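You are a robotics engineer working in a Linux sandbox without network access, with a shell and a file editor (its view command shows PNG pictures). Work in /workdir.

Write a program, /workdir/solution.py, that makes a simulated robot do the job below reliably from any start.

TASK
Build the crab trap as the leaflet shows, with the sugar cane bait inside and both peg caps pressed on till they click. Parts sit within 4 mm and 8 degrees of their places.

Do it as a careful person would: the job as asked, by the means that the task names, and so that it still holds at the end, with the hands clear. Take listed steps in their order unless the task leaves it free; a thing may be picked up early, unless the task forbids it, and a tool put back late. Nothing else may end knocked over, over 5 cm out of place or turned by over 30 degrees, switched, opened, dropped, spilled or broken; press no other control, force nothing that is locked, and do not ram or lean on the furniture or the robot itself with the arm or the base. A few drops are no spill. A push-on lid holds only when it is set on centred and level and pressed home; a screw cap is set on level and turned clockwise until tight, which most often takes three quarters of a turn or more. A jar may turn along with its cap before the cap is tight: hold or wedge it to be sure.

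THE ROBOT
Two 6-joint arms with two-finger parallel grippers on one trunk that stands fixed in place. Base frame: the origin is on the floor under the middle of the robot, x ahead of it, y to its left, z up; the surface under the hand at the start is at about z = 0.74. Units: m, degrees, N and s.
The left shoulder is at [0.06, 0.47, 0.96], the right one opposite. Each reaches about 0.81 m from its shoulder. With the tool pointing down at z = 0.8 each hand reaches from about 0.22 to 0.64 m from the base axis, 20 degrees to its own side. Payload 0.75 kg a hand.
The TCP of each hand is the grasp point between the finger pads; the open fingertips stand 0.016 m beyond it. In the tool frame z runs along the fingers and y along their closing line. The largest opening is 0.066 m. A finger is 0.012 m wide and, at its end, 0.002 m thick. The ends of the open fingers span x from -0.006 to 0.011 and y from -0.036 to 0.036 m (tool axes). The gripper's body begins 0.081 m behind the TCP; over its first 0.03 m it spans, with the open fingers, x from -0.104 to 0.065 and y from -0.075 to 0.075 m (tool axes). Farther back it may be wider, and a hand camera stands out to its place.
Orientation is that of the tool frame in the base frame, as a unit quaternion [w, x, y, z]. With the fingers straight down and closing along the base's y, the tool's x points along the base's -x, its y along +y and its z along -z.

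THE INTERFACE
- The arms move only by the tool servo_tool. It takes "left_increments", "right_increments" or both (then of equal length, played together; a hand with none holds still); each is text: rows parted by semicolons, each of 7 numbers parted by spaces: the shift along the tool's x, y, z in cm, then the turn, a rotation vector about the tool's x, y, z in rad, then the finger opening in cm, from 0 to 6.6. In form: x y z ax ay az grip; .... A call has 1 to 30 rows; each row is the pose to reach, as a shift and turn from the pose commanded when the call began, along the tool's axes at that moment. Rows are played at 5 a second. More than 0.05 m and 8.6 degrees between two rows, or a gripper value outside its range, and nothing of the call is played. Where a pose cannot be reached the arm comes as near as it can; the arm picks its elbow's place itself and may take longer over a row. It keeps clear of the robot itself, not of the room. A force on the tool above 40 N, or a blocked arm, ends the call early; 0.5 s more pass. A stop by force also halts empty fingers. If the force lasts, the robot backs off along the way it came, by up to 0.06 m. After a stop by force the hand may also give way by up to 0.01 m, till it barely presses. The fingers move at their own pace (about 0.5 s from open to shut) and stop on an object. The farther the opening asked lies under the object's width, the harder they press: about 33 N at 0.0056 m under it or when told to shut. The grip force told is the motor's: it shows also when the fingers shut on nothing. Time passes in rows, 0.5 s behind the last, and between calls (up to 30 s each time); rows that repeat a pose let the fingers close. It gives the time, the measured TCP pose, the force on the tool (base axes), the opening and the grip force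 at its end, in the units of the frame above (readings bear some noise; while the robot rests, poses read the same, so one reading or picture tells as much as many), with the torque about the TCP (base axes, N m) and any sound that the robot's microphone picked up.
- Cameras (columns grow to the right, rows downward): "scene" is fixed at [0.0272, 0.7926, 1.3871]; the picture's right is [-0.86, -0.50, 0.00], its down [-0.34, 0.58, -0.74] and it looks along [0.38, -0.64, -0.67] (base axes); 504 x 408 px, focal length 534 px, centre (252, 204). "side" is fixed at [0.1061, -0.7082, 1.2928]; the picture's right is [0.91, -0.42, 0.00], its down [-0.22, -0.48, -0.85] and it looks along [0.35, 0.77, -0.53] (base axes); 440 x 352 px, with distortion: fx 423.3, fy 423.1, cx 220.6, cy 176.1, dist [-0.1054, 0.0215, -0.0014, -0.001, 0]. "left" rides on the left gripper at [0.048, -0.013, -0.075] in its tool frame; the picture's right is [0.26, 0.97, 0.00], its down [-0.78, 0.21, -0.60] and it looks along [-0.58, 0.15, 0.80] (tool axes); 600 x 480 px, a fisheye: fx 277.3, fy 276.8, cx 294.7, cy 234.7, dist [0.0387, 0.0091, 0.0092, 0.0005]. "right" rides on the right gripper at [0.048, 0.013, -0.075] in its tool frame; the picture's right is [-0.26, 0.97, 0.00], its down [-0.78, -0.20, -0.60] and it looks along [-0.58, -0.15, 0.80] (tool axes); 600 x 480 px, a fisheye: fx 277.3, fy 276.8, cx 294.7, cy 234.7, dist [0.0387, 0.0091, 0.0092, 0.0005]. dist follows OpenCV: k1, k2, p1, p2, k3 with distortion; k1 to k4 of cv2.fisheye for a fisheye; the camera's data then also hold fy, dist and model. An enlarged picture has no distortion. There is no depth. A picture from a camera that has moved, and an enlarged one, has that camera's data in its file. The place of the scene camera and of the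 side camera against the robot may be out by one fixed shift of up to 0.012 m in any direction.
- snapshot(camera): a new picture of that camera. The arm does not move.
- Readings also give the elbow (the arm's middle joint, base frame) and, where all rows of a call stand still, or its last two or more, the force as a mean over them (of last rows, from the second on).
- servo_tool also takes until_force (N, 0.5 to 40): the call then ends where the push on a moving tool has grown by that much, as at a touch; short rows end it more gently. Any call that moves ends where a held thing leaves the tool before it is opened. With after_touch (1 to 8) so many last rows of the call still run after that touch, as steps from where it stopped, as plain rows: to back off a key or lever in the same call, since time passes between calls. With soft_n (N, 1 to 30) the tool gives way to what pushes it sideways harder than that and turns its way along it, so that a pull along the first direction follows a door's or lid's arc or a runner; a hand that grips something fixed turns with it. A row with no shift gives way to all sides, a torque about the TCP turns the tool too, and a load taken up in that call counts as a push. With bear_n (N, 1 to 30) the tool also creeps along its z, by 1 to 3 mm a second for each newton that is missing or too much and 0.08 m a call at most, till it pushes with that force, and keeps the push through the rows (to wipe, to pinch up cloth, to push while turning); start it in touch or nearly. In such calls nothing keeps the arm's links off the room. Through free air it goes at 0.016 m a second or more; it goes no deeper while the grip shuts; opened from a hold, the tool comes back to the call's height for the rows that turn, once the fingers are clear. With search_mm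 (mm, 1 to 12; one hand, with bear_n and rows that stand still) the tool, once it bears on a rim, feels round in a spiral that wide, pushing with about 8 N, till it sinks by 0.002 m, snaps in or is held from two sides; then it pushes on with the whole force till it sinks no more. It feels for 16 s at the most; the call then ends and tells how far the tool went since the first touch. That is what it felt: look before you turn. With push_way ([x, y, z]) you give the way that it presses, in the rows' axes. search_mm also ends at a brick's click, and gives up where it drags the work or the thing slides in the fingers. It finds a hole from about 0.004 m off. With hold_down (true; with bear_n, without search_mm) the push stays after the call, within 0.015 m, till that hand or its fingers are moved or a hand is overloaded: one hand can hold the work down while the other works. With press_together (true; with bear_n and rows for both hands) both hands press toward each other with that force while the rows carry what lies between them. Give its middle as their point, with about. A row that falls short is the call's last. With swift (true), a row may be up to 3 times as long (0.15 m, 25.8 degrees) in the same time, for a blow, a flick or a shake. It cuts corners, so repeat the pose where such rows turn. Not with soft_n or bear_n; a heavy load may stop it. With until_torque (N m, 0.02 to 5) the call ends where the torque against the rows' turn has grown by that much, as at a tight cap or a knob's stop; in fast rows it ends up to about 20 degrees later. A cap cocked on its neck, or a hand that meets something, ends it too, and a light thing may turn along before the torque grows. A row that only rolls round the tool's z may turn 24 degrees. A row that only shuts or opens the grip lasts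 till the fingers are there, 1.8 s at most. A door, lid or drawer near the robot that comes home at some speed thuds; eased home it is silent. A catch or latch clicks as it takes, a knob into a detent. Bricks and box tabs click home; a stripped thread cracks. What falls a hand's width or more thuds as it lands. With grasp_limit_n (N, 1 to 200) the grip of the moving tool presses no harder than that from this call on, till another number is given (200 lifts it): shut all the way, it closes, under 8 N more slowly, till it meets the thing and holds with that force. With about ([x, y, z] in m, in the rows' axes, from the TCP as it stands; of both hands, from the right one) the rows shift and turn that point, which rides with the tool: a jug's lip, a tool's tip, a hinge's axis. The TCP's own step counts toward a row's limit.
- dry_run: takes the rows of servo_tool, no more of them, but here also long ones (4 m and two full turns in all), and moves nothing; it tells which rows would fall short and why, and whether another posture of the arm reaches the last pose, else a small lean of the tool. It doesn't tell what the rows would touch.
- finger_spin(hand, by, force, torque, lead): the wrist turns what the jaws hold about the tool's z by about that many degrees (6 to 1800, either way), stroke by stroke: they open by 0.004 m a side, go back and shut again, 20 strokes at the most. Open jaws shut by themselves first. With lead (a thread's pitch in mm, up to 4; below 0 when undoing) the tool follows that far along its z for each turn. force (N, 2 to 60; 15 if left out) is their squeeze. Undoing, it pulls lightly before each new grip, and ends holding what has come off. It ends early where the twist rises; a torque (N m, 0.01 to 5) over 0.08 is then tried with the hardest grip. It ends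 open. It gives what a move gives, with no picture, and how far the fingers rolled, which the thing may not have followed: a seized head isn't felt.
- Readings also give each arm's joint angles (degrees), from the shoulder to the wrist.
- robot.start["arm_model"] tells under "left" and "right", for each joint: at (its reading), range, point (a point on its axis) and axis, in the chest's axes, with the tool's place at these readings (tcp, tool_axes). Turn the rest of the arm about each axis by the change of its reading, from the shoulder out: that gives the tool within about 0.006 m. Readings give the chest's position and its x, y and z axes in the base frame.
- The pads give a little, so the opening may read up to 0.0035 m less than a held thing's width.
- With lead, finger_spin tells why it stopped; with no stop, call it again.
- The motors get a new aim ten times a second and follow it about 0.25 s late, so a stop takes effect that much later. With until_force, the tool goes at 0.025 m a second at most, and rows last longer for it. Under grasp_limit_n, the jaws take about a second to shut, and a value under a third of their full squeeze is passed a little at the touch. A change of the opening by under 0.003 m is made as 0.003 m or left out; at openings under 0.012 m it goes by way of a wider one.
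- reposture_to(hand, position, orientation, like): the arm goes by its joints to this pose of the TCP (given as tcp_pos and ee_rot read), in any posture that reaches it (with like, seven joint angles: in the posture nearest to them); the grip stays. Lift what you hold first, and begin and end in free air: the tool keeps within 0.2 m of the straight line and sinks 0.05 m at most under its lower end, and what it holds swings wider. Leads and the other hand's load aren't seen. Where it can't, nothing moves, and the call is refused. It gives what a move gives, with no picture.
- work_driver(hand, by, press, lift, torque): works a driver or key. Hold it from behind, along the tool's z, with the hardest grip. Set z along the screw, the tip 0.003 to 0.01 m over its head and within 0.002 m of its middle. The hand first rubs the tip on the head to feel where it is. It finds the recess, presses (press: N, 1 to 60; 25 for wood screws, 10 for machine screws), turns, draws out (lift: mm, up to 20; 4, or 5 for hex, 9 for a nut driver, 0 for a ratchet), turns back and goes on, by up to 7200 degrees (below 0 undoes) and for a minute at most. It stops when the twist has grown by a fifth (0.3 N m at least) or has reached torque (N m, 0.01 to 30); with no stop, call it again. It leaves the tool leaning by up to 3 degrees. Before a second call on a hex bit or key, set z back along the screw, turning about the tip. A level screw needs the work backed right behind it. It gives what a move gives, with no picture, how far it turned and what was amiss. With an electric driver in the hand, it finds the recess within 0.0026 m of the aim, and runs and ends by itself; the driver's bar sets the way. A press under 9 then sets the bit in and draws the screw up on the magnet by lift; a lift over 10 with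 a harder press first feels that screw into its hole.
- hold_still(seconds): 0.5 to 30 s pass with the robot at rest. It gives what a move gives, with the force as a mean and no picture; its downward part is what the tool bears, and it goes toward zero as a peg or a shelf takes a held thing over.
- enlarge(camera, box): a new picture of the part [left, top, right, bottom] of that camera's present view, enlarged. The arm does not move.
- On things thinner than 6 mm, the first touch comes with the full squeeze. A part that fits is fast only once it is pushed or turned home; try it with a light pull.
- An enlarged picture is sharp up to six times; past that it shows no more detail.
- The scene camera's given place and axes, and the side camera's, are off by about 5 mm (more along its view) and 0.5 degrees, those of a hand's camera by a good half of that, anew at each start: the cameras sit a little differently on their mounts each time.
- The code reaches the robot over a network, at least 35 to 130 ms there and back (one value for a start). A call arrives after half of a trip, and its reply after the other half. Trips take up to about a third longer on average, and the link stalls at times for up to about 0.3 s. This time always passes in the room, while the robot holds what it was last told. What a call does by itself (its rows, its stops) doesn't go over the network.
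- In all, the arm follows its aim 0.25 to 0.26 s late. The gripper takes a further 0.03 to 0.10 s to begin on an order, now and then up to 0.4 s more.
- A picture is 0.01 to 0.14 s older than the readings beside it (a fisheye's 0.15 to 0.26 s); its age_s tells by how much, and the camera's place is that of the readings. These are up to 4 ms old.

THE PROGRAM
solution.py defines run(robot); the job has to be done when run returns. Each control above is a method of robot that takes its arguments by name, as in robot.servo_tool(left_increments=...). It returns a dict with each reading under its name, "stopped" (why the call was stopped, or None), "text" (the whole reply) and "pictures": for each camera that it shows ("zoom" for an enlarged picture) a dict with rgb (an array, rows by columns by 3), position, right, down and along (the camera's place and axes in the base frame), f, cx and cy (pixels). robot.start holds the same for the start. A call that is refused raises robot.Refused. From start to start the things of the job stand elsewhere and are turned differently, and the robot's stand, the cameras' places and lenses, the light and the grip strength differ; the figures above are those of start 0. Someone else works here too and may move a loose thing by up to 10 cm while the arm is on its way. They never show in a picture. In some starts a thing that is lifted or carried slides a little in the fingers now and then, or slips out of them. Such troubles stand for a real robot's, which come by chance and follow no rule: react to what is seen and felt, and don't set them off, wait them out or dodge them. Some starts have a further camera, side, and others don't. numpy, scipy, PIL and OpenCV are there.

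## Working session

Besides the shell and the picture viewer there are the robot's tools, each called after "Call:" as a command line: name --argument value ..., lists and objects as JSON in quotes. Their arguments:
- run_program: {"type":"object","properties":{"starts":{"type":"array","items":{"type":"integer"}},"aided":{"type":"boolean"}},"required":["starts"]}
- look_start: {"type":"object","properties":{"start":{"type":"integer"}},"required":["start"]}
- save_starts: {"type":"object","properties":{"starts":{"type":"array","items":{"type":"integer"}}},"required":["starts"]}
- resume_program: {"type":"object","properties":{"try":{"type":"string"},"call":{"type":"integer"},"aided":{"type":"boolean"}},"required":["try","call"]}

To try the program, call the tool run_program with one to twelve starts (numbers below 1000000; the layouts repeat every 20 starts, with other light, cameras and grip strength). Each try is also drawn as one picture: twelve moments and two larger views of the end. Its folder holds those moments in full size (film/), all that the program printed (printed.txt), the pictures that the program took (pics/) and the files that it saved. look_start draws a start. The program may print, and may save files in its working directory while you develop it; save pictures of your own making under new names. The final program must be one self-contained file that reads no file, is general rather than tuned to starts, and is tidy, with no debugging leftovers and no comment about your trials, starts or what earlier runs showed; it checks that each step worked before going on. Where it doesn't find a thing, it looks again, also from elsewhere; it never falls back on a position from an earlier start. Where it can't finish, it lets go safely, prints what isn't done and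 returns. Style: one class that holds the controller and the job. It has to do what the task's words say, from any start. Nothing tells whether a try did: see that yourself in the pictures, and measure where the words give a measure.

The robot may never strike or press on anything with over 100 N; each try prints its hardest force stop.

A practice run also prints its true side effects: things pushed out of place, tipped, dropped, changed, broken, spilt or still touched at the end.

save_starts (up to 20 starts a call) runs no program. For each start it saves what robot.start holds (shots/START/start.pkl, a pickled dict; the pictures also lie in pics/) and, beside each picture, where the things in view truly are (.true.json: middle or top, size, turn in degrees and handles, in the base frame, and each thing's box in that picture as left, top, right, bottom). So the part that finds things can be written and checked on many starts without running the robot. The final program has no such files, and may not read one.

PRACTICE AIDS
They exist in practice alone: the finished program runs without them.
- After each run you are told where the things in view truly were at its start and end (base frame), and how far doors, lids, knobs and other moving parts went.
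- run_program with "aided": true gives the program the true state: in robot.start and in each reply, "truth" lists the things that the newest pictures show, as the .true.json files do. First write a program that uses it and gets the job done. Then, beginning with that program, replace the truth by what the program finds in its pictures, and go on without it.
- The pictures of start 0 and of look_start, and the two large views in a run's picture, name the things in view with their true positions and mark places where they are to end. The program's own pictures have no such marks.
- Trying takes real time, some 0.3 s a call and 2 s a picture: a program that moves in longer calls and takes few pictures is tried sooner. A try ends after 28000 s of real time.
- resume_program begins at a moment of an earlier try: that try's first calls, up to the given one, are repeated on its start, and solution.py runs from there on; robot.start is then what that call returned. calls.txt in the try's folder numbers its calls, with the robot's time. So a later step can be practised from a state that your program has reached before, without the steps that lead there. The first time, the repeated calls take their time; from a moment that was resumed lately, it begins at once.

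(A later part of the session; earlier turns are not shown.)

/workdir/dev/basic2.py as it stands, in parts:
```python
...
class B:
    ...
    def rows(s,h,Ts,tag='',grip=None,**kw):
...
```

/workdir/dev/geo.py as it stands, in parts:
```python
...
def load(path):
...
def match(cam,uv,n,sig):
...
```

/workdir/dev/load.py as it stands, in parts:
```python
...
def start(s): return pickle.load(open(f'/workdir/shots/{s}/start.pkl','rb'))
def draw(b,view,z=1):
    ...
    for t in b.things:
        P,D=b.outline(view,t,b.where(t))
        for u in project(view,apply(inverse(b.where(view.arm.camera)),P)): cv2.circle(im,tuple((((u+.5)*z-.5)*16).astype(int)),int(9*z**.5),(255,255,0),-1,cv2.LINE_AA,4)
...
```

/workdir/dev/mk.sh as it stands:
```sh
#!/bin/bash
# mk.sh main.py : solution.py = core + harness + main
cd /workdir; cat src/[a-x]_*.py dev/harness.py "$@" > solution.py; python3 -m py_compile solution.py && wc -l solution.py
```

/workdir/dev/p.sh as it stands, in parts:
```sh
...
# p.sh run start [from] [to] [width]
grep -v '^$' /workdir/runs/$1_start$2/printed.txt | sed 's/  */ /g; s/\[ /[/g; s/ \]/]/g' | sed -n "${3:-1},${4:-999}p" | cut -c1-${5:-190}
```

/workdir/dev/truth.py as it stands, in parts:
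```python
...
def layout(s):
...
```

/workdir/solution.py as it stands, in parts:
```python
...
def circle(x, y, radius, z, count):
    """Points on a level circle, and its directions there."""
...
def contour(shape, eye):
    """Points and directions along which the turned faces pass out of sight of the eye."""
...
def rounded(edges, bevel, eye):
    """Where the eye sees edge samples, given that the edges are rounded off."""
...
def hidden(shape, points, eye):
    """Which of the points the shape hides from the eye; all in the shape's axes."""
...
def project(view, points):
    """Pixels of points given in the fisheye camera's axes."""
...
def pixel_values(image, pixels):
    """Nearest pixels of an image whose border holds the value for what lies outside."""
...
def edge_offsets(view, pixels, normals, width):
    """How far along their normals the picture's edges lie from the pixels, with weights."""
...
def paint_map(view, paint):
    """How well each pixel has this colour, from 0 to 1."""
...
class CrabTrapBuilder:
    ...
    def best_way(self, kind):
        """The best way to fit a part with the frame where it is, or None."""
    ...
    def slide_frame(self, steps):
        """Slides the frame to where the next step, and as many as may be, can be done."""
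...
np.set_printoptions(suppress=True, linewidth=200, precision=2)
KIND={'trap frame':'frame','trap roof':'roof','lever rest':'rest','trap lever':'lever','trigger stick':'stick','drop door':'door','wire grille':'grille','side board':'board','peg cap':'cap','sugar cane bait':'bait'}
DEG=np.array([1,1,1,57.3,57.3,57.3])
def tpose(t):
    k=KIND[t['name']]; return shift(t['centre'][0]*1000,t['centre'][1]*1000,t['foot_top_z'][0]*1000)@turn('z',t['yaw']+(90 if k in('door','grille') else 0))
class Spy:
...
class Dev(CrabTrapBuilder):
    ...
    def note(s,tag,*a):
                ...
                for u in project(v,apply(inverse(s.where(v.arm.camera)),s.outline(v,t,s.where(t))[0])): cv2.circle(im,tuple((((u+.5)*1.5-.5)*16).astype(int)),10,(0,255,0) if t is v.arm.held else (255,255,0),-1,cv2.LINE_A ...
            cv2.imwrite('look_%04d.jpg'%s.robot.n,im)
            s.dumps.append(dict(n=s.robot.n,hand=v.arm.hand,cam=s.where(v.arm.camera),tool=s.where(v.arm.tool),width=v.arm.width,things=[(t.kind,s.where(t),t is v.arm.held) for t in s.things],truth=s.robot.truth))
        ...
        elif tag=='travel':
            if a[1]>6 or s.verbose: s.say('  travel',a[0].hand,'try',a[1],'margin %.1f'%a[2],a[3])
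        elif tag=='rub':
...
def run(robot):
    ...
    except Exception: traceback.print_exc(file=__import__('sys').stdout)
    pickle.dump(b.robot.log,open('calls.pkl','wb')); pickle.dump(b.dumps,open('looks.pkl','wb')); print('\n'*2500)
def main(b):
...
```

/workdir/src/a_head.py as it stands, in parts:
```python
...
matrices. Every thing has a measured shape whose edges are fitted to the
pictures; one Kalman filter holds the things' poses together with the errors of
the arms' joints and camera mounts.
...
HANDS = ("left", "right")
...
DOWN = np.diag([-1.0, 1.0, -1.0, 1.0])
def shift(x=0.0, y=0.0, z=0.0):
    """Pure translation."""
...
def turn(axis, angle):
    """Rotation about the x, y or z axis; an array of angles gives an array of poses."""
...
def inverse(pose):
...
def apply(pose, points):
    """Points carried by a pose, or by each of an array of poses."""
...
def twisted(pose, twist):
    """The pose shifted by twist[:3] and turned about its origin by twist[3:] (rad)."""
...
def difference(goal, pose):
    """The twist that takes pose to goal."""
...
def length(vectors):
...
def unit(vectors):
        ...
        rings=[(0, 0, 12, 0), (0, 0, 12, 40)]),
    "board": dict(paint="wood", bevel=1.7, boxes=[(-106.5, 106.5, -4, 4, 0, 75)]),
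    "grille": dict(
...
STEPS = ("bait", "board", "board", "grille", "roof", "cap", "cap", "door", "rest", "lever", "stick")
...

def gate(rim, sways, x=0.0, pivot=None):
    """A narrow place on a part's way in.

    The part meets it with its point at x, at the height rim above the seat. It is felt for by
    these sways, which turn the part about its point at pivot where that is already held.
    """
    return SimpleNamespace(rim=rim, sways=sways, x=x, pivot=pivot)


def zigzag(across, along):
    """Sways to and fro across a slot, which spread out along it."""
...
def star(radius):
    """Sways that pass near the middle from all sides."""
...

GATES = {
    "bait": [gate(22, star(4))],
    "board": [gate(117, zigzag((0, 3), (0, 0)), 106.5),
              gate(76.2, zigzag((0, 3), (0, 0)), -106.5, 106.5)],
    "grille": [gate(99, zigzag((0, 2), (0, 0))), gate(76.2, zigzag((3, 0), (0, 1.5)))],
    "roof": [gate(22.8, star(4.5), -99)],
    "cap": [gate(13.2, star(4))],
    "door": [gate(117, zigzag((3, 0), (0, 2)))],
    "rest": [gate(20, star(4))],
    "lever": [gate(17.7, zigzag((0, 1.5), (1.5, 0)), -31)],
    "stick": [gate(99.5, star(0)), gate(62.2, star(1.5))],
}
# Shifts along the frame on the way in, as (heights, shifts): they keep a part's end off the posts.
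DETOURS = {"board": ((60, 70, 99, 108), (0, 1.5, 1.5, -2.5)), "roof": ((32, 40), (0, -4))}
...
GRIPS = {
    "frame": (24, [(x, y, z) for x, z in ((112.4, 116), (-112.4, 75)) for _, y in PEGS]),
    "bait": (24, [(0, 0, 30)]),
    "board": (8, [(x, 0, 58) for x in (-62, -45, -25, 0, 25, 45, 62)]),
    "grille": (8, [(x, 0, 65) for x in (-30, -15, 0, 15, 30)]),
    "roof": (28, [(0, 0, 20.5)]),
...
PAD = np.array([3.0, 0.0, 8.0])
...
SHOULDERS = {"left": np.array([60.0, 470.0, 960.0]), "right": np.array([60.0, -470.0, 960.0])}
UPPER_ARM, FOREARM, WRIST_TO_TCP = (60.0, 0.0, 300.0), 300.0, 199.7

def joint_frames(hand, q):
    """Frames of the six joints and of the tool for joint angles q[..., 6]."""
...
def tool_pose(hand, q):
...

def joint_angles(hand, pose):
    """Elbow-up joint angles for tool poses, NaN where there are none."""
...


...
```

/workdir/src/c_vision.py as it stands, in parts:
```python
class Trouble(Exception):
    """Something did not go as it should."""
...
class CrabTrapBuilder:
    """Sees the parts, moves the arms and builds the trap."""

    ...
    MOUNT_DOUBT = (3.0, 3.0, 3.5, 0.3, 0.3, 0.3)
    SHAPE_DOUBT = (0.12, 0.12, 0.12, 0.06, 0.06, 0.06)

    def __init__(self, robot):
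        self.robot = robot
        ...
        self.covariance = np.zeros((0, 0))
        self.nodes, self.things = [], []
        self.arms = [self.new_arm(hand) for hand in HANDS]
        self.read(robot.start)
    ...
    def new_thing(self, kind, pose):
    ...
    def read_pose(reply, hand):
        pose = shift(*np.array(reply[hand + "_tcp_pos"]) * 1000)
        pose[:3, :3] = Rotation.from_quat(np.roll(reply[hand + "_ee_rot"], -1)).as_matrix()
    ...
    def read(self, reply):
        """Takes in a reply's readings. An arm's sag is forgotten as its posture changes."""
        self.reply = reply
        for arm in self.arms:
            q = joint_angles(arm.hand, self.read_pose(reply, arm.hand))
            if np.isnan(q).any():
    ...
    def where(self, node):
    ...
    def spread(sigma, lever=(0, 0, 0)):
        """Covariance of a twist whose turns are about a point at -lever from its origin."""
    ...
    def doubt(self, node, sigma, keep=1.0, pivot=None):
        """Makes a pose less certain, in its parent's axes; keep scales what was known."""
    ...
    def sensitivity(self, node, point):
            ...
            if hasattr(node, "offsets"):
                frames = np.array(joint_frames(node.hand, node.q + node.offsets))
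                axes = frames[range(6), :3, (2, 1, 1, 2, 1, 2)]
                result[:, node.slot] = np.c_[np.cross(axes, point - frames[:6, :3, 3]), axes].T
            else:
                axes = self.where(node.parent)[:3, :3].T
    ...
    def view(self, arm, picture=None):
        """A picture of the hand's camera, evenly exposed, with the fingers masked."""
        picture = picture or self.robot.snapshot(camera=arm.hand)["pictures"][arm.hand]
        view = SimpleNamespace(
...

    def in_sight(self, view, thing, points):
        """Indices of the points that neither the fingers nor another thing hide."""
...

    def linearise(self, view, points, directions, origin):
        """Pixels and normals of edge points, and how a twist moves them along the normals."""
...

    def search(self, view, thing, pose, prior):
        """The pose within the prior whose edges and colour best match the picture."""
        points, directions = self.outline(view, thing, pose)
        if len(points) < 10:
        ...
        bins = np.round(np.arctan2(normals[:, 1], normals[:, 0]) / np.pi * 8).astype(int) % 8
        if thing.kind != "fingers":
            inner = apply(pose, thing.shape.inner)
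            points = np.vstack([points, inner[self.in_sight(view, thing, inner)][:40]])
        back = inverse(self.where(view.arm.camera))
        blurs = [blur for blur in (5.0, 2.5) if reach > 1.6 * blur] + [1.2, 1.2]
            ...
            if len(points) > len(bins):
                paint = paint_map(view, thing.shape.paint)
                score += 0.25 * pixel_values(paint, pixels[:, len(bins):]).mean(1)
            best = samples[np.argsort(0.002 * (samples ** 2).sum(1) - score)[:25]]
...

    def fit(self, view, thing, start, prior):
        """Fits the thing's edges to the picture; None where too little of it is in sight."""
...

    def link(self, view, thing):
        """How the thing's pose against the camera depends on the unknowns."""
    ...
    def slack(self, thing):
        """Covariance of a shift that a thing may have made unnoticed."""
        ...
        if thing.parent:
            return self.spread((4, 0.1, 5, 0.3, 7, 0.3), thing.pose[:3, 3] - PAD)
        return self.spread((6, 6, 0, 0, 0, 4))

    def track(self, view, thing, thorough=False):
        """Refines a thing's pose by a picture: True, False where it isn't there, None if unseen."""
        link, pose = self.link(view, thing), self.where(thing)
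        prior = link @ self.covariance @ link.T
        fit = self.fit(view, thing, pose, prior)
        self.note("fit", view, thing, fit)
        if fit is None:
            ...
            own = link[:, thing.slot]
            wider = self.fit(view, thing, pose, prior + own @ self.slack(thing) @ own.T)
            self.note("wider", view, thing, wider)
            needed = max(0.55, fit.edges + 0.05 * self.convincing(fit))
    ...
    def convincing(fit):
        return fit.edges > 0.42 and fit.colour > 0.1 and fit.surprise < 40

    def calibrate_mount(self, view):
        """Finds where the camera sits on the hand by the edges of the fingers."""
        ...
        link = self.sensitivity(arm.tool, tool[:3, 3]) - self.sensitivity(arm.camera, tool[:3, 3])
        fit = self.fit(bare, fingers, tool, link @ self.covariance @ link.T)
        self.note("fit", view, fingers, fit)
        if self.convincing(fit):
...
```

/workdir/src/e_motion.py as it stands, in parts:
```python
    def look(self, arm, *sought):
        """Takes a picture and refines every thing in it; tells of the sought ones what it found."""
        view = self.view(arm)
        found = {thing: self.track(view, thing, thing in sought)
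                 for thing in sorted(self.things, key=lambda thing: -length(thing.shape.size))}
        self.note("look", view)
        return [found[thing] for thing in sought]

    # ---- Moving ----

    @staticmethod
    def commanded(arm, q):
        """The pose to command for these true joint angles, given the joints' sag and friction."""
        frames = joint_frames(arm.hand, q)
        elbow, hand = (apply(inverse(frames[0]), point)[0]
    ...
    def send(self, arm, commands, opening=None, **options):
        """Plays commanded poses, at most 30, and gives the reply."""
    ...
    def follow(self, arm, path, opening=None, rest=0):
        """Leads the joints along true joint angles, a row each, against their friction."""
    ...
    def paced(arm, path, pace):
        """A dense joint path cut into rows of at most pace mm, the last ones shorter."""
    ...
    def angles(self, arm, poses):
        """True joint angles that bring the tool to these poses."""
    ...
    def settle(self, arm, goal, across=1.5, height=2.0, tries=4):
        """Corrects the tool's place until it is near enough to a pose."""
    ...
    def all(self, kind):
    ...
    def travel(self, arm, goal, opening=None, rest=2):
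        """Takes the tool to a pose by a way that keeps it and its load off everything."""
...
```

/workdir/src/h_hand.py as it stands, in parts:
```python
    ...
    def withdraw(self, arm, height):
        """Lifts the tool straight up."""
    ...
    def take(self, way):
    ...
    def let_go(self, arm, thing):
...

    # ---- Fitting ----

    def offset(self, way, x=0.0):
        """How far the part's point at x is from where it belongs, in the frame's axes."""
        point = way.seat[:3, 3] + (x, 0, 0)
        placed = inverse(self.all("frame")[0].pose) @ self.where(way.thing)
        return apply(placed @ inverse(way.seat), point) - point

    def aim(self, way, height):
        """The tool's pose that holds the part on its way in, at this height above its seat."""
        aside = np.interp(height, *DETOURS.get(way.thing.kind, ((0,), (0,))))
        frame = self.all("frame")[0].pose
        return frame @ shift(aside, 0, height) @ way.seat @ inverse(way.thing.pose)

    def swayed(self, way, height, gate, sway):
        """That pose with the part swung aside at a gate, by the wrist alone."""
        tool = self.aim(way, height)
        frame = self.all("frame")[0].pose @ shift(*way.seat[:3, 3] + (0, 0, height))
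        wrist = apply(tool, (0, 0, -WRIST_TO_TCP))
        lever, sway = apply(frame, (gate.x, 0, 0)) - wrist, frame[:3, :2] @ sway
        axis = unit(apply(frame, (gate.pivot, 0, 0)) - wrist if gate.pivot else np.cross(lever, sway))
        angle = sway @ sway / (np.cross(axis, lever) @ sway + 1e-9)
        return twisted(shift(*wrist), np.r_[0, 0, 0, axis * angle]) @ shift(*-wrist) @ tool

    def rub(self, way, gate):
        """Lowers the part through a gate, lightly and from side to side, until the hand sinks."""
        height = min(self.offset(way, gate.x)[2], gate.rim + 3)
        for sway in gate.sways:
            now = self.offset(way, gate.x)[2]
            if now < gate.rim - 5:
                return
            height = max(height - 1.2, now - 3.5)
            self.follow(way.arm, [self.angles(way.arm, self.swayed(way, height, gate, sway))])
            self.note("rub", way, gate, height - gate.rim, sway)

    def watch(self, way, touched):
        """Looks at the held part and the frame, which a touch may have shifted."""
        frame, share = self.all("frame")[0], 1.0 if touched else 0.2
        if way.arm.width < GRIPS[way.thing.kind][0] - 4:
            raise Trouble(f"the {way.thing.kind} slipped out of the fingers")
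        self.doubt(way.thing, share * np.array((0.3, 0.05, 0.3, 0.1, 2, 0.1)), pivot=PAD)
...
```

View /workdir/runs/016_start0/film.png

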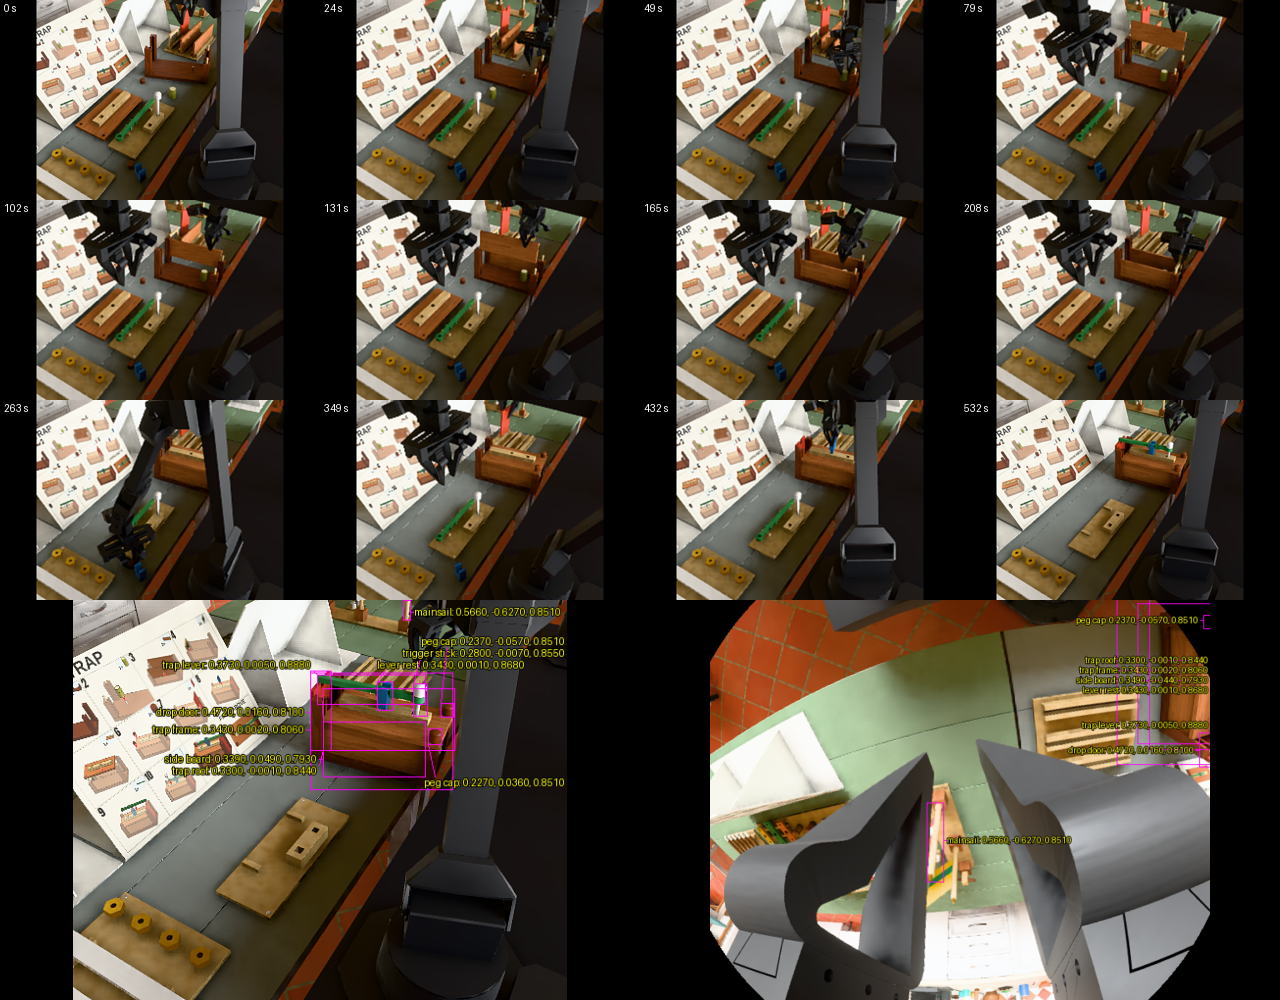

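```bash
cd /workdir/dev && cat > t_stiff.py <<'E'
from load import *
C=pickle.load(open('/workdir/runs/016_start0/calls.pkl','rb')); cmd={}; rows=[]
for name,kw,r in C:
    if name=='reposture_to':
        T=shift(*np.array(kw['position'])*1000); T[:3,:3]=Rotation.from_quat(np.roll(kw['orientation'],-1)).as_matrix(); cmd[kw['hand']]=T
    if name=='servo_tool':
        h='left' if 'left_increments' in kw else 'right'
        if len(kw)>1 or r['stopped']: cmd.pop(h,None)
        if h not in cmd: continue
        v=np.array(kw[h+'_increments'].split(';')[-1].split(),float); cmd[h]=cmd[h]@twisted(shift(),v[:6]*(10,10,10,1,1,1))
        P=CrabTrapBuilder.read_pose(r,h); q=joint_angles(h,P); qc=joint_angles(h,cmd[h])
        fr=np.array(joint_frames(h,q)); ax=fr[range(6),:3,(2,1,1,2,1,2)]; J=np.c_[np.cross(ax,P[:3,3]-fr[:6,:3,3])/1000,ax]
        tau=J@np.r_[r[h+'_force'],r[h+'_ft_torque']]
        el,ha=(apply(inverse(fr[0]),p)[0] for p in (fr[2][:3,3],apply(fr[5],(0,0,80))))
        rows.append(np.r_[qc-q,tau,el,ha])
R=np.array(rows); print(len(R))
for j in range(6):
    A=np.c_[R[:,6+j],R[:,12:14]/1000,np.ones(len(R))]; c=np.linalg.lstsq(A,R[:,j],rcond=None)[0]
    print(j,c,'res %.3f'%np.std(A@c-R[:,j]),'tau sd %.2f'%R[:,6+j].std(),'K %.1f'%(-57.3/c[0]))
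E
python3 t_stiff.py
```

```text
313
0 [-0.16 -1.04  0.25  0.11] res 0.217 tau sd 0.57 K 357.2
1 [-0.15  3.52 -5.34  0.85] res 0.605 tau sd 1.54 K 384.9
2 [-0.16  2.47 -2.39  0.18] res 0.431 tau sd 2.10 K 365.1
3 [-0.44 -1.37  1.09 -0.26] res 0.217 tau sd 0.19 K 130.9
4 [ 0.01 -0.84  0.52 -0.15] res 0.365 tau sd 1.53 K -3822.1
5 [-2.56 -0.51  0.04  0.14] res 0.220 tau sd 0.10 K 22.4
```

```bash
cd /workdir && python3 - <<'E'
p='src/a_head.py'; s=open(p).read()
s=s.replace('bevel=1.7','bevel=0.9')
s=s.replace('''def gate(rim, sways, x=0.0, pivot=None):
    """A narrow place on a part's way in.

    The part meets it with its point at x, at the height rim above the seat. It is felt for by
    these sways, which turn the part about its point at pivot where that is already held.
    """
    return SimpleNamespace(rim=rim, sways=sways, x=x, pivot=pivot)''','''def new_gate(rim, sways, x=0.0, pivot=None, host=None):
    """A narrow place on a part's way in, in the frame or in a host that is fitted to it.

    The part meets it with its point at x, at the height rim above the seat. It is felt for by
    these sways, which turn the part about its point at pivot where that is already held.
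    """
    return SimpleNamespace(rim=rim, sways=sways, x=x, pivot=pivot, host=host)''')
a=s.index("GATES = {"); b=s.index("# Shifts along the frame")
s=s[:a]+'''GATES = {
    "bait": [new_gate(22, star(4))],
    "board": [new_gate(117, zigzag((0, 3), (0, 0)), 106.5),
              new_gate(76.2, zigzag((0, 3), (0, 0)), -106.5, pivot=106.5)],
    "grille": [new_gate(99, zigzag((0, 1), (0, 1))), new_gate(76.2, zigzag((3, 0), (0, 1.5)))],
    "roof": [new_gate(22.8, star(4.5), -99)],
    "cap": [new_gate(13.2, star(4))],
    "door": [new_gate(117, zigzag((3, 0), (0, 2)))],
    "rest": [new_gate(20, star(4), host="roof")],
    "lever": [new_gate(17.7, zigzag((0, 1), (1.5, 0)), -31, host="rest")],
    "stick": [new_gate(99.5, star(0), host="lever"), new_gate(62.2, star(1.5), host="roof")],
}
'''+s[b:]
s=s.replace('''UPPER_ARM, FOREARM, WRIST_TO_TCP =''','''JOINT_STIFFNESS = np.array([300, 300, 300, 60, 60, 60])  # N m / rad
UPPER_ARM, FOREARM, WRIST_TO_TCP =''')
s=s.replace('''def joint_angles(hand, pose):''','''def jacobian(hand, q, point):
    """How a point on the tool shifts and turns with each joint."""
    frames = np.array(joint_frames(hand, q))
    axes = frames[range(6), :3, (2, 1, 1, 2, 1, 2)]
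    return np.c_[np.cross(axes, point - frames[:6, :3, 3]), axes].T


def joint_angles(hand, pose):''')
open(p,'w').write(s)

p='src/c_vision.py'; s=open(p).read()
s=s.replace('''                frames = np.array(joint_frames(node.hand, node.q + node.offsets))
                axes = frames[range(6), :3, (2, 1, 1, 2, 1, 2)]
                result[:, node.slot] = np.c_[np.cross(axes, point - frames[:6, :3, 3]), axes].T
''','''                result[:, node.slot] = jacobian(node.hand, node.q + node.offsets, point)
''')
s=s.replace('''    SHAPE_DOUBT = (0.12, 0.12, 0.12, 0.06, 0.06, 0.06)
''','''    SHAPE_DOUBT = (0.12, 0.12, 0.12, 0.06, 0.06, 0.06)
    TRAP_DOUBT = (0.8, 0.8, 0.8, 0.3, 0.3, 0.4)
''')
a=s.index("    def in_sight("); b=s.index("    def linearise(")
s=s[:a]+'''    def in_sight(self, view, thing, points, moved):
        """Indices of a thing's points that nothing else hides; moved holds poses on trial."""
        camera = self.where(view.arm.camera)
        pixels = project(view, apply(inverse(camera), points))
        seen = np.flatnonzero(pixel_values(view.clear, pixels))
        for other in self.things:
            if other is not thing and len(seen):
                back = inverse(moved[other] if other in moved else self.where(other))
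                local, eye = apply(back, points[seen]), apply(back, camera[:3, 3])
                aside = length(np.cross(unit(local - eye), other.shape.middle - eye))
                if aside.min() < length(other.shape.size) / 2:
                    seen = seen[~hidden(other.shape, local, eye)]
        return seen

    def outline(self, view, group, pose):
        """Visible edge points, about three pixels apart, and their directions.

        The group is a thing at this pose followed by the parts that ride on it.
        """
        if group[0].kind == "fingers":
            return apply(pose, group[0].edges[:, :3]), group[0].edges[:, 3:] @ pose[:3, :3].T
        moved = {group[0]: pose, **{part: pose @ part.pose for part in group[1:]}}
        found = []
        for part, place in moved.items():
            eye = apply(inverse(place), self.where(view.arm.camera)[:3, 3])
            edges = np.vstack([part.shape.edges, contour(part.shape, eye)])
            sight = edges[:, :3] - eye
            across = length(np.cross(unit(sight), edges[:, 3:6]))
            spacing = 2 * view.focal[0] * across / length(sight)
            edges = edges[np.arange(len(edges)) * 0.618034 % 1 < spacing / 3]
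            edges = edges[~hidden(part.shape, edges[:, :3], eye)]
            points = apply(place, rounded(edges, part.shape.bevel, eye))
            seen = self.in_sight(view, part, points, moved)
            found.append(np.c_[points, edges[:, 3:6] @ place[:3, :3].T][seen])
        return np.split(np.vstack(found), 2, axis=1)

    def painted_points(self, view, group, pose):
        """Points of a thing at which its colour should show."""
        if len(group) > 1 or group[0].kind == "fingers":
            return np.zeros((0, 3))
        inner = apply(pose, group[0].shape.inner)
        return inner[self.in_sight(view, group[0], inner, {})]

'''+s[b:]
s=s.replace('''    def search(self, view, thing, pose, prior):
        """The pose within the prior whose edges and colour best match the picture."""
        points, directions = self.outline(view, thing, pose)''','''    def search(self, view, group, pose, prior):
        """The pose within the prior whose edges and colour best match the picture."""
        points, directions = self.outline(view, group, pose)''')
s=s.replace('''        if thing.kind != "fingers":
            inner = apply(pose, thing.shape.inner)
            points = np.vstack([points, inner[self.in_sight(view, thing, inner)][:40]])
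''','''        points = np.vstack([points, self.painted_points(view, group, pose)[:40]])
''')
s=s.replace("paint = paint_map(view, thing.shape.paint)\n                score","paint = paint_map(view, group[0].shape.paint)\n                score")
a=s.index("    def fit("); b=s.index("    def link(")
s=s[:a]+'''    def fit(self, view, group, start, prior):
        """Fits a group's edges to the picture; None where too little of it is in sight."""
        prior = prior + self.spread(self.TRAP_DOUBT if len(group) > 1 else self.SHAPE_DOUBT)
        pose = self.search(view, group, start, prior)
        for widths in ((2.0, 1.4), (1.0, 0.8, 0.8)):
            points, directions = self.outline(view, group, pose)
            if len(points) < 10:
                return None
            points, directions = apply(inverse(pose), points), directions @ pose[:3, :3]
            for width in widths:
                pixels, normals, slopes = self.linearise(
                    view, apply(pose, points), directions @ pose[:3, :3].T, pose[:3, 3])
                offsets, support = edge_offsets(view, pixels, normals, width)
                weighted = slopes.T * support * 0.5 / width ** 2
                information = weighted @ slopes
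                blend = inverse(np.eye(6) + information @ prior)
                pull = blend @ weighted @ (offsets + slopes @ difference(pose, start))
                pose = twisted(start, prior @ pull)
        inner, colour = self.painted_points(view, group, pose), 1.0
        if len(inner):
            pixels = project(view, apply(inverse(self.where(view.arm.camera)), inner))
            colour = pixel_values(paint_map(view, group[0].shape.paint), pixels).mean()
        return SimpleNamespace(pose=pose, pull=pull, weight=blend @ information, count=len(points),
                               edges=support.mean(), colour=colour, surprise=pull @ prior @ pull)

'''+s[b:]
s=s.replace("self.spread((4, 0.1, 5, 0.3, 7, 0.3)","self.spread((5, 0.1, 8, 0.3, 7, 0.3)")
s=s.replace('''    def track(self, view, thing, thorough=False):
        """Refines a thing's pose by a picture: True, False where it isn't there, None if unseen."""
        link, pose = self.link(view, thing), self.where(thing)
        prior = link @ self.covariance @ link.T
        fit = self.fit(view, thing, pose, prior)
        self.note("fit", view, thing, fit)''','''    def track(self, view, group, thorough=False):
        """Refines a group's pose by a picture: True, False where it isn't there, None if unseen."""
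        thing = group[0]
        link, pose = self.link(view, thing), self.where(thing)
        prior = link @ self.covariance @ link.T
        fit = self.fit(view, group, pose, prior)
        self.note("fit", view, group, fit)''')
s=s.replace("wider = self.fit(view, thing, pose,","wider = self.fit(view, group, pose,").replace('self.note("wider", view, thing, wider)','self.note("wider", view, group, wider)')
s=s.replace("fit.edges > 0.42","fit.edges > 0.5")
s=s.replace("self.fit(bare, fingers, tool,","self.fit(bare, [fingers], tool,").replace('self.note("fit", view, fingers, fit)','self.note("fit", view, [fingers], fit)')
open(p,'w').write(s)

p='src/e_motion.py'; s=open(p).read()
a=s.index("    def look("); b=s.index("    # ---- Moving")
s=s[:a]+'''    def look(self, arm, *sought):
        """Takes a picture and refines every thing in it; tells of the sought ones what it found."""
        return self.study(self.view(arm), sought)

    def study(self, view, sought=()):
        trap, found = self.trap(), {}
        if len(trap) > 1:
            found[trap[0]] = self.track(view, trap, trap[0] in sought)
        for thing in sorted(self.things, key=lambda thing: -length(thing.shape.size)):
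            found.setdefault(thing, self.track(view, [thing], thing in sought and thing not in found))
        self.note("look", view)
        return [found[thing] for thing in sought]

'''+s[b:]
open(p,'w').write(s)

p='src/h_hand.py'; s=open(p).read()
a=s.index("    # ---- Fitting ----")
s=s[:a]+'''    # ---- Fitting ----

    def target(self, way, gate):
        """The frame's axes, shifted by as much as the gate's host is off its own seat."""
        point, pose = way.seat[:3, 3] + (gate.x, 0, gate.rim), self.all("frame")[0].pose
        for host in self.all(gate.host):
            pose = pose @ shift(*apply(host.pose @ inverse(host.seat), point) - point)
        return pose

    def offset(self, way, gate):
        """How far the part's point that meets a gate is from its seat, in the frame's axes."""
        point = way.seat[:3, 3] + (gate.x, 0, 0)
        placed = inverse(self.target(way, gate)) @ self.where(way.thing)
        return apply(placed @ inverse(way.seat), point) - point

    def aim(self, way, gate, height):
        """The tool's pose that holds the part on its way in, at this height above its seat."""
        aside = np.interp(height, *DETOURS.get(way.thing.kind, ((0,), (0,))))
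        return self.target(way, gate) @ shift(aside, 0, height) @ way.seat @ inverse(way.thing.pose)

    def swayed(self, way, gate, height, sway):
        """That pose with the part swung aside at the gate, by the wrist alone."""
        tool = self.aim(way, gate, height)
        base = self.target(way, gate) @ shift(*way.seat[:3, 3] + (0, 0, height))
        wrist = apply(tool, (0, 0, -WRIST_TO_TCP))
        lever, sway = apply(base, (gate.x, 0, 0)) - wrist, base[:3, :2] @ sway
        axis = unit(apply(base, (gate.pivot, 0, 0)) - wrist if gate.pivot else np.cross(lever, sway))
        angle = sway @ sway / (np.cross(axis, lever) @ sway + 1e-9)
        return twisted(shift(*wrist), np.r_[0, 0, 0, axis * angle]) @ shift(*-wrist) @ tool

    def rub(self, way, gate):
        """Lowers the part through a gate, lightly and from side to side, until the hand sinks."""
        height = min(self.offset(way, gate)[2], gate.rim + 3)
        for sway in gate.sways:
            now = self.offset(way, gate)[2]
            if now < gate.rim - 5:
                return
            height = max(height - 1.3, now - 3.5)
            self.follow(way.arm, [self.angles(way.arm, self.swayed(way, gate, height, sway))])
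            self.note("rub", way, gate, height - gate.rim, sway)

    def watch(self, way, touched):
        """Looks at the held part and the trap, which a touch may have shifted."""
        frame, share = self.all("frame")[0], 1.0 if touched else 0.2
        hosts = [host for gate in GATES[way.thing.kind] for host in self.all(gate.host)]
        if way.arm.width < GRIPS[way.thing.kind][0] - 4:
            raise Trouble(f"the {way.thing.kind} slipped out of the fingers")
        self.doubt(way.thing, share * np.array((0.3, 0.05, 0.3, 0.1, 2, 0.1)), pivot=PAD)
        self.doubt(frame, share * np.array((1, 1, 0, 0, 0, 0.5)))
        for host in hosts:
            self.doubt(host, share * np.full(6, 0.3))
        self.look(way.arm, way.thing, frame, *hosts)
        self.note("off", way)

    def passed(self, way, gate):
        x, y, z = self.offset(way, gate)
        return z < gate.rim - 3 and abs(x) < 5 and abs(y) < 3

    def lower(self, way, gate, height, pace):
        """Lowers the part along its way in."""
        heights = np.linspace(self.offset(way, gate)[2], height, 12)[1:]
        poses = np.array([self.where(way.arm.tool)] + [self.aim(way, gate, h) for h in heights])
        self.follow(way.arm, self.paced(way.arm, self.angles(way.arm, poses), pace))

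    def thread(self, way):
        """Leads the held part through its gates, with a look before and after each."""
        arm, gates, touched = way.arm, GATES[way.thing.kind], False
        self.travel(arm, self.aim(way, gates[0], gates[0].rim + 22))
        for _ in range(14):
            self.watch(way, touched)
            gate = next((gate for gate in gates if not self.passed(way, gate)), None)
            if gate is None:
                return
            gap = self.offset(way, gate)[2] - gate.rim
            touched = 2 < gap < 14 and not touched
            if touched:
                self.lower(way, gate, gate.rim + 4, 2)
                self.settle(arm, self.aim(way, gate, gate.rim + 4), 0.8, tries=3)
                self.rub(way, gate)
                continue
            if gap < 6:
                self.withdraw(arm, 7 - gap)
            self.lower(way, gate, gate.rim + 9, 4)
        raise Trouble(f"the {way.thing.kind} does not go in")

    def sink(self, way):
        """Lowers a threaded part until it is seated or goes no farther."""
        gate, before = GATES[way.thing.kind][-1], np.inf
        while 0.8 < (now := self.offset(way, gate)[2]) < before - 1:
            self.lower(way, gate, now - 30 if now > 36 else -1.5, 5)
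            before = now

    def press(self, way):
        """Presses a cap ever harder, toward the inside of the frame's foot, until it clicks."""
        arm, frame = way.arm, self.all("frame")[0].pose
        q, point = arm.q + arm.offsets, self.where(way.thing)[:3, 3]
        push = unit(apply(frame, way.seat[:3, 3] * (0.9, 0.8, 0)) - point)
        bend = np.degrees(push @ jacobian(arm.hand, q, point)[:3] / 1000 / JOINT_STIFFNESS)
        arm.slide = np.clip(10 * bend, -1, 1)
        for force in range(6, 43, 6):
            reply = self.send(arm, [self.commanded(arm, q + force * bend)] * 2)
            self.note("press", way, force, force * bend, arm.q + arm.offsets - q)
            if way.clicked() or reply["stopped"]:
                break
        self.send(arm, [self.commanded(arm, q)] * 2)

    def fit_part(self, way):
        arm, thing, frame = way.arm, way.thing, self.all("frame")[0]
        self.take(way)
        self.thread(way)
        count = len(self.sounds)
        way.clicked = lambda: any("snap" in sound for sound in self.sounds[count:])
        self.sink(way)
        if thing.kind == "cap":
            self.press(way)
        self.watch(way, True)
        self.let_go(arm, thing)
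        thing.fitted, thing.seat = True, way.seat
        self.attach(thing, frame, way.seat, (0.7, 0.7, 1.0, 0.5, 0.5, 0.5))
        self.doubt(frame, (1, 1, 0, 0, 0, 0.5))
        self.withdraw(arm, 60)
        self.note("placed", way, self.look(arm, frame, thing))
'''
open(p,'w').write(s)
p='src/c_vision.py'; s=open(p).read()
s=s.replace("        self.nodes, self.things = [], []\n","        self.nodes, self.things, self.sounds = [], [], []\n")
s=s.replace('''        self.reply = reply
''','''        self.reply = reply
        self.sounds.append(str(reply.get("heard", "")))
''')
open(p,'w').write(s)
E
cat > dev/harness.py <<'E'


# ======== development harness ========
import pickle, time, traceback
np.set_printoptions(suppress=True, linewidth=200, precision=2)
KIND={'trap frame':'frame','trap roof':'roof','lever rest':'rest','trap lever':'lever','trigger stick':'stick','drop door':'door','wire grille':'grille','side board':'board','peg cap':'cap','sugar cane bait':'bait'}
DEG=np.array([1,1,1,57.3,57.3,57.3])
def tpose(t):
    k=KIND[t['name']]; return shift(t['centre'][0]*1000,t['centre'][1]*1000,t['foot_top_z'][0]*1000)@turn('z',t['yaw']+(90 if k in('door','grille') else 0))
def V(a,n=1): return '['+' '.join(('%.*f'%(n,x)).replace('-0.0','0').replace('0.0','0') if abs(x)<.05 else '%.*f'%(n,x) for x in np.ravel(a))+']'
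class Spy:
    def __init__(s,r): s.r=r; s.start=r.start; s.n=0; s.Refused=r.Refused; s.log=[]; s.truth=r.start.get('truth')
    def __getattr__(s,name):
        def call(**kw):
            s.n+=1; out=getattr(s.r,name)(**kw)
            s.log.append((name,kw,{k:({c:{a:b for a,b in p.items() if a!='rgb'} for c,p in v.items()} if k=='pictures' else v) for k,v in out.items()}))
            if 'truth' in out and name=='snapshot': s.truth=out['truth']
            if out.get('heard') or out.get('stopped'): print('[%d] !'%s.n,name,out.get('heard') or '',out.get('stopped') or '',flush=True)
            return out
        return call
class Dev(CrabTrapBuilder):
    out=[]; verbose=False; dumps=[]
    def say(s,*a): print('[%d]'%s.robot.n,*a,flush=True)
    def true_of(s,t):
        c=apply(s.where(t),t.shape.middle); L=[u for u in s.robot.truth or [] if KIND.get(u['name'])==t.kind]
        if L: u=min(L,key=lambda u:length(np.array(u['centre'])*1000-c)); return np.array(u['centre'])*1000-c,u
    def note(s,tag,*a):
        if tag in('fit','wider'):
            v,g,f=a; t=g[0]; name=('trap' if len(g)>1 else t.kind)
            if f and tag=='wider': s.out.append('(w %d %.2f/%.0f)'%(f.count,f.edges,f.surprise))
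            elif f and (t.kind in('frame','fingers') or t is v.arm.held or not s.convincing(f) or f.edges<.68 and t in s.sought): s.out.append('%s %d %.2f/%.1f/%.0f%s'%(name,f.count,f.edges,f.colour,f.surprise,'' if s.convincing(f) else '!!'))
            if f: s.fits.append((s.robot.n,tag,name,t is v.arm.held,f.count,f.edges,f.colour,f.surprise))
        elif tag=='look':
            v=a[0]; extra=''
            if v.arm.held:
                t=v.arm.held; extra='| slid '+V(difference(shift(*-PAD)@t.pose@inverse(s.hold0)@shift(*PAD),shift())[[0,2,4]]*(1,1,57.3))
                e=s.true_of(t); fe=s.true_of(s.all('frame')[0])
                if e and fe: extra+=' err '+V(s.all('frame')[0].pose[:3,:3].T@(e[0]-fe[0]))
            s.say('LOOK',v.arm.hand[0],' '.join(s.out),extra); s.out.clear()
            im=cv2.resize(np.clip(v.image*1.2,0,255).astype(np.uint8)[:450,:,::-1],None,fx=1.5,fy=1.5,interpolation=cv2.INTER_CUBIC)
            for t in s.things:
                for u in project(v,apply(inverse(s.where(v.arm.camera)),s.outline(v,[t],s.where(t))[0])): cv2.circle(im,tuple((((u+.5)*1.5-.5)*16).astype(int)),10,(0,255,0) if t is v.arm.held else (255,255,0),-1,cv2.LINE_AA,4)
            cv2.imwrite('look_%04d.jpg'%s.robot.n,im)
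            s.dumps.append(dict(n=s.robot.n,hand=v.arm.hand,cam=s.where(v.arm.camera),tool=s.where(v.arm.tool),width=v.arm.width,things=[(t.kind,s.where(t),t is v.arm.held) for t in s.things],truth=s.robot.truth))
        elif tag=='send': pass
        elif tag=='travel':
            if a[2]<-3: s.say('  travel',a[0].hand,'try',a[1],'margin %.1f'%a[2],V(a[3]))
        elif tag=='rub':
            w,g,h,sw=a; s.say('  rub %.1f'%h,V(sw),'at',V(s.offset(w,g)-(0,0,g.rim)),'F',V(s.reply[w.arm.hand+'_force'],0))
        elif tag=='off':
            w=a[0]; s.say('  off',V(difference(inverse(s.all('frame')[0].pose)@s.where(w.thing),w.seat)*DEG))
        elif tag=='placed':
            w=a[0]; e=s.true_of(w.thing); fe=s.true_of(s.all('frame')[0])
            s.say('PLACED',w.thing.kind,a[1],V(difference(w.thing.pose,w.seat)*DEG),'err '+V(e[0]-fe[0]) if e and fe else '','%.0fs'%s.reply['time'])
        elif tag=='press':
            w,f,b,dq=a; s.say('  press',f,'bend',V(b),'moved',V(dq),'F',V(s.reply[w.arm.hand+'_force'],0),V(s.offset(w,GATES['cap'][0])))
        elif tag=='took': s.say('took',V(a[0]*DEG))
        else: s.say(tag.upper(),*[V(x) if isinstance(x,np.ndarray) else '%.2f'%x if isinstance(x,float) else x for x in a])
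    fits=[]; sought=()
    def study(s,v,sought=()):
        s.sought=sought; return super().study(v,sought)
    def attach(s,t,parent,pose,*a):
        if parent is not None and any(parent is m.tool for m in s.arms): s.hold0=pose.copy()
        super().attach(t,parent,pose,*a)
    def from_truth(s):
        st=s.robot.start
        for t in st['truth']:
            if t['name'] in KIND: s.doubt(s.new_thing(KIND[t['name']],tpose(t)),(3,3,.05,.02,.02,2))
        p=s.all('stick')[0].pose[:2,3]
        for k,d in(('tray',(0,0)),('rack',(120,-512))): s.doubt(s.new_thing(k,shift(*(p+d),740)@turn('z',-90)),(3,3,.05,.02,.02,1))
        for a in s.arms:
            v=s.view(a,st['pictures'][a.hand]); s.calibrate_mount(v); s.study(v)
def run(robot):
    b=Dev(Spy(robot)); t0=time.process_time()
    try: main(b)
    except Exception: traceback.print_exc(file=__import__('sys').stdout)
    print('CPU %.0f'%(time.process_time()-t0))
    pickle.dump(b.robot.log,open('calls.pkl','wb')); pickle.dump(b.dumps,open('looks.pkl','wb')); pickle.dump(b.fits,open('fits.pkl','wb')); print('\n'*2500)
E
cat > dev/m5.py <<'E'
def main(b):
    b.from_truth(); frame=b.all('frame')[0]; b.set_aside=lambda *a:None
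    for k,x,y in((1,300,-200),(0,300,90),(0,300,370)):
        b.travel(b.arms[k],shift(x,y,1050)@DOWN); b.look(b.arms[k])
    b.slide_frame(STEPS)
    for i,kind in enumerate(STEPS):
        for attempt in range(3):
            way=b.best_way(kind)
            if way is None or way.cost>12: b.slide_frame(STEPS[i:]); way=b.best_way(kind)
            b.say('WAY',kind,way.arm.hand,'%.1f'%way.cost,V(way.tool[:3,3],0),V(way.tool[:3,2],2))
            try: b.fit_part(way); break
            except Trouble as e:
                b.say('TROUBLE',e); arm=way.arm
                b.withdraw(arm,60); b.look(arm); b.robot.snapshot(camera='scene')
                for t in b.things:
                    e=b.true_of(t)
                    if e and length(e[0])>4: b.say('  MOVED',t.kind,V(e[0]),e[1])
                e=b.true_of(way.thing)
                if not e or e[1]['tilt']>10 or arm.held and arm.width>5: return
                arm.held=None; b.attach(way.thing,None,tpose(e[1]),(3,3,.05,.02,.02,2))
E
sed -i 's/b.outline(view,t,b.where(t))/b.outline(view,[t],b.where(t))/' dev/load.py
dev/mk.sh dev/m5.py
cat > dev/smoke.py <<'E'
"""Runs solution.py against an ideal robot with frozen pictures, to catch slips of the pen."""
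from load import *
import runpy,os
os.makedirs('/tmp/smoke',exist_ok=True); os.chdir('/tmp/smoke')
G=runpy.run_path('/workdir/solution.py'); s=int(sys.argv[1]) if len(sys.argv)>1 else 0
class Fake:
    class Refused(Exception): pass
    def __init__(f):
        f.start=dict(start(s)); f.start['truth']=[t for k,T,t in layout(s) if t]; f.r={k:v for k,v in f.start.items() if k!='pictures'}; f.T={h:CrabTrapBuilder.read_pose(f.r,h) for h in HANDS}
    def out(f,h):
        T=f.T[h]; a=[m for m in B[0].arms if m.hand==h][0]; q=joint_angles(h,T)
        for _ in range(3): q=q+joint_angles(h,T)-joint_angles(h,B[0].commanded(a,q+a.offsets))
        T=tool_pose(h,q); f.r[h+'_tcp_pos']=T[:3,3]/1000; f.r[h+'_ee_rot']=np.roll(Rotation.from_matrix(T[:3,:3]).as_quat(),1); f.r['stopped']=None; return dict(f.r)
    def reposture_to(f,hand,position,orientation):
        T=shift(*np.array(position)*1000); T[:3,:3]=Rotation.from_quat(np.roll(orientation,-1)).as_matrix(); f.T[hand]=T; return f.out(hand)
    def servo_tool(f,**kw):
        h='left' if 'left_increments' in kw else 'right'; v=np.array(kw[h+'_increments'].split(';')[-1].split(),float)
        f.T[h]=f.T[h]@twisted(shift(),v[:6]*(10,10,10,1,1,1)); f.r[h+'_width']=v[6]/100 if v[6] else W[0]/1000; r=f.out(h)
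        if W[0]==21 and kw[h+'_increments'].count(';')==1 and not v[6]: r['heard']='snap'
        return r
    def snapshot(f,camera): return dict(f.r,pictures=f.start['pictures'])
B=[];W=[0]; D=G['Dev']; init=D.__init__; close=D.close_on; track=D.track
def i2(b,r): B.append(b); init(b,r)
def c2(b,arm,t,*a): W[0]=GRIPS[t.kind][0]; return close(b,arm,t,*a)
def t2(b,v,g,*a):
    if b.robot.n==0: return track(b,v,g,*a)
    if b.robot.n%23==0: b.fit(v,g,b.where(g[0]),b.slack(g[0]))
    return True
D.__init__=i2; D.close_on=c2; D.track=t2
G['run'](Fake())
E
cd dev; time python3 smoke.py 0 | grep -v '^$' | grep -v 'rub\|LOOK\|off' | head -70
```

```text
1560 solution.py
[8] ROUTE 6 [341.1 3.1] 2.90
[19] WAY bait left 1.1 [-62 -2 53] [00 00 -1.00]
[24] took [0 0 0 0 0 0]
[44] PLACED bait [True, True] [0 0 0 0 0 0] err [8.9 152.2 -15.0] 0s
[44] WAY board right 1.7 [-60 -47 81] [0.09 00 -1.00]
[50] took [0 0 0 0 0 0]
[83] PLACED board [True, True] [0 0 0 0 0 0] err [-16.4 -179.9 -7.5] 0s
[83] WAY board right 2.4 [-60 47 81] [0.17 00 -0.98]
[88] took [0 0 0 0 0 0]
[121] PLACED board [True, True] [0 0 0 0 0 0] err [-11.6 -274.1 -7.5] 0s
[121] WAY grille right 0.8 [-112 3 88] [00 00 -1.00]
[126] took [0 0 0 0 0 0]
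[127]   travel right try 59 margin -3.1 [16.4 23.3]
[159] PLACED grille [True, True] [0 0 0 0 0 0] err [222.3 -163.3 -7.5] 0s
[159] WAY roof left 1.6 [-10 0 120] [00 00 -1.00]
[165] took [0 0 0 0 0 0]
[185] PLACED roof [True, True] [0 0 0 0 0 0] err [101.4 331.7 -91.2] 0s
[185] WAY cap left 2.9 [-112 -50 121] [00 00 -1.00]
[190] took [0 0 0 0 0 0]
[206] ! servo_tool snap 
[206]   press 6 bend [0.1 0.6 0.3 0.2 0.1 0] moved [0.1 0.6 0.4 0.2 0.1 0] F [-1 0 -0] [0.5 3.6 -9.2]
[207] ! servo_tool snap 
[212] PLACED cap [True, True] [0 0 0 0 0 0] err [196.9 184.8 -100.8] 0s
[212] WAY cap left 3.0 [-112 44 121] [00 00 -1.00]
[217] took [0 0 0 0 0 0]
[233] ! servo_tool snap 
[233]   press 6 bend [0 0.5 0.2 0.1 -0.2 0] moved [0 0.5 0.2 0.1 -0.2 0] F [-1 0 -0] [0 2.1 -6.6]
[234] ! servo_tool snap 
[239] PLACED cap [True, True] [0 0 0 0 0 0] err [201.6 90.5 -100.8] 0s
[239] WAY door right 6.1 [112 -1 123] [00 0.50 -0.87]
[245] took [0 0 0 0 0 0]
[268] PLACED door [True, True] [0 0 0 0 0 0] err [-2.3 -290.7 -7.0] 0s
[268] WAY rest left 1.0 [3 0 151] [00 00 -1.00]
[274] took [0 0 0 0 0 0]
[294] PLACED rest [True, True] [0 0 0 0 0 0] err [-144.0 498.0 -97.7] 0s
[294] WAY lever left 1.7 [40 0 162] [0.26 00 -0.97]
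[299] took [0 0 0 0 0 0]
[319] PLACED lever [True, True] [0 0 0 0 0 0] err [-47.0 325.4 -124.5] 0s
[319] WAY stick left 2.6 [-59 -0 171] [00 00 -1.00]
[324] took [0 0 0 0 0 0]
[356] PLACED stick [True, True] [0 0 0 0 0 0] err [-10.1 288.1 -47.5] 0s
CPU 12
real	0m12.486s
user	0m12.503s
sys	0m0.202s
```

```bash
cd /workdir && python3 - <<'E'
p='dev/harness.py'; s=open(p).read()
a=s.index("def V("); b=s.index("class Spy")
s=s[:a]+"def V(a,n=1): return '['+' '.join('%g'%(round(float(x),n)+0.) for x in np.ravel(a))+']'\n"+s[b:]
open(p,'w').write(s)
E
dev/mk.sh dev/m5.py; cat > dev/sum.py <<'E'
import sys,re,glob
"""sum.py RUN [START]: one line a part, and what was unusual"""
for d in sorted(glob.glob('/workdir/runs/%s_start%s'%(sys.argv[1],sys.argv[2] if len(sys.argv)>2 else '*'))):
    print('==',d.split('/')[-1]); L=[l.rstrip() for l in open(d+'/printed.txt') if l.strip()]; line=''; rubs=0; slid=''; tb=False
    def flush():
        global line,rubs
        if line: print(line)
        line=''; rubs=0
    for l in L:
        n=l.split(']')[0][1:]; b=l.split('] ',1)[-1].strip()
        if l.startswith('Traceback'): tb=True
        if tb: flush(); print(l[:160]); continue
        if b.startswith('rub'): rubs+=1; continue
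        if rubs: line+=' r%d'%rubs; rubs=0
        if b.startswith('WAY'): flush(); line='%s %s'%(n,' '.join(b.split()[1:4]).replace('left ','l').replace('right ','r')); slid=''
        elif b.startswith('LOOK'):
            m=re.search(r'slid \[(.*?)\]',b)
            if m:
                v=[float(x) for x in m.group(1).split()]; slid=' slid[%s]'%m.group(1) if max(map(abs,v))>3 else ''
            m=re.search(r'(trap|frame) \d+ (0\.[0-5]\d)\S*',b)
            if m and 'trap' in m.group(0): line+=' {%s %s}'%(n,m.group(0))
        elif b.startswith('press'): line+=' p'+b.split()[1]
        elif b.startswith('PLACED'):
            m=re.match(r'PLACED \w+ \[(.*?)\] \[(.*?)\]( err \[.*?\])?',b); v=[abs(float(x)) for x in m.group(2).split()]
            line+=slid+' ok'+('' if m.group(1)=='True, True' else '(%s)'%m.group(1))+(' [%s]'%m.group(2) if max(v)>2 else '')
            if m.group(3) and max(abs(float(x)) for x in m.group(3)[6:-1].split())>2: line+=m.group(3)
        elif b.startswith('took'):
            if max(abs(float(x)) for x in b[6:-1].split())>2.5: line+=' '+b
        elif b.startswith('off'): pass
        elif b.startswith('! servo_tool snap'): line+=' snap'
        else: flush(); print('  ',l[:170])
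    flush()
E
```

```text
1560 solution.py
```

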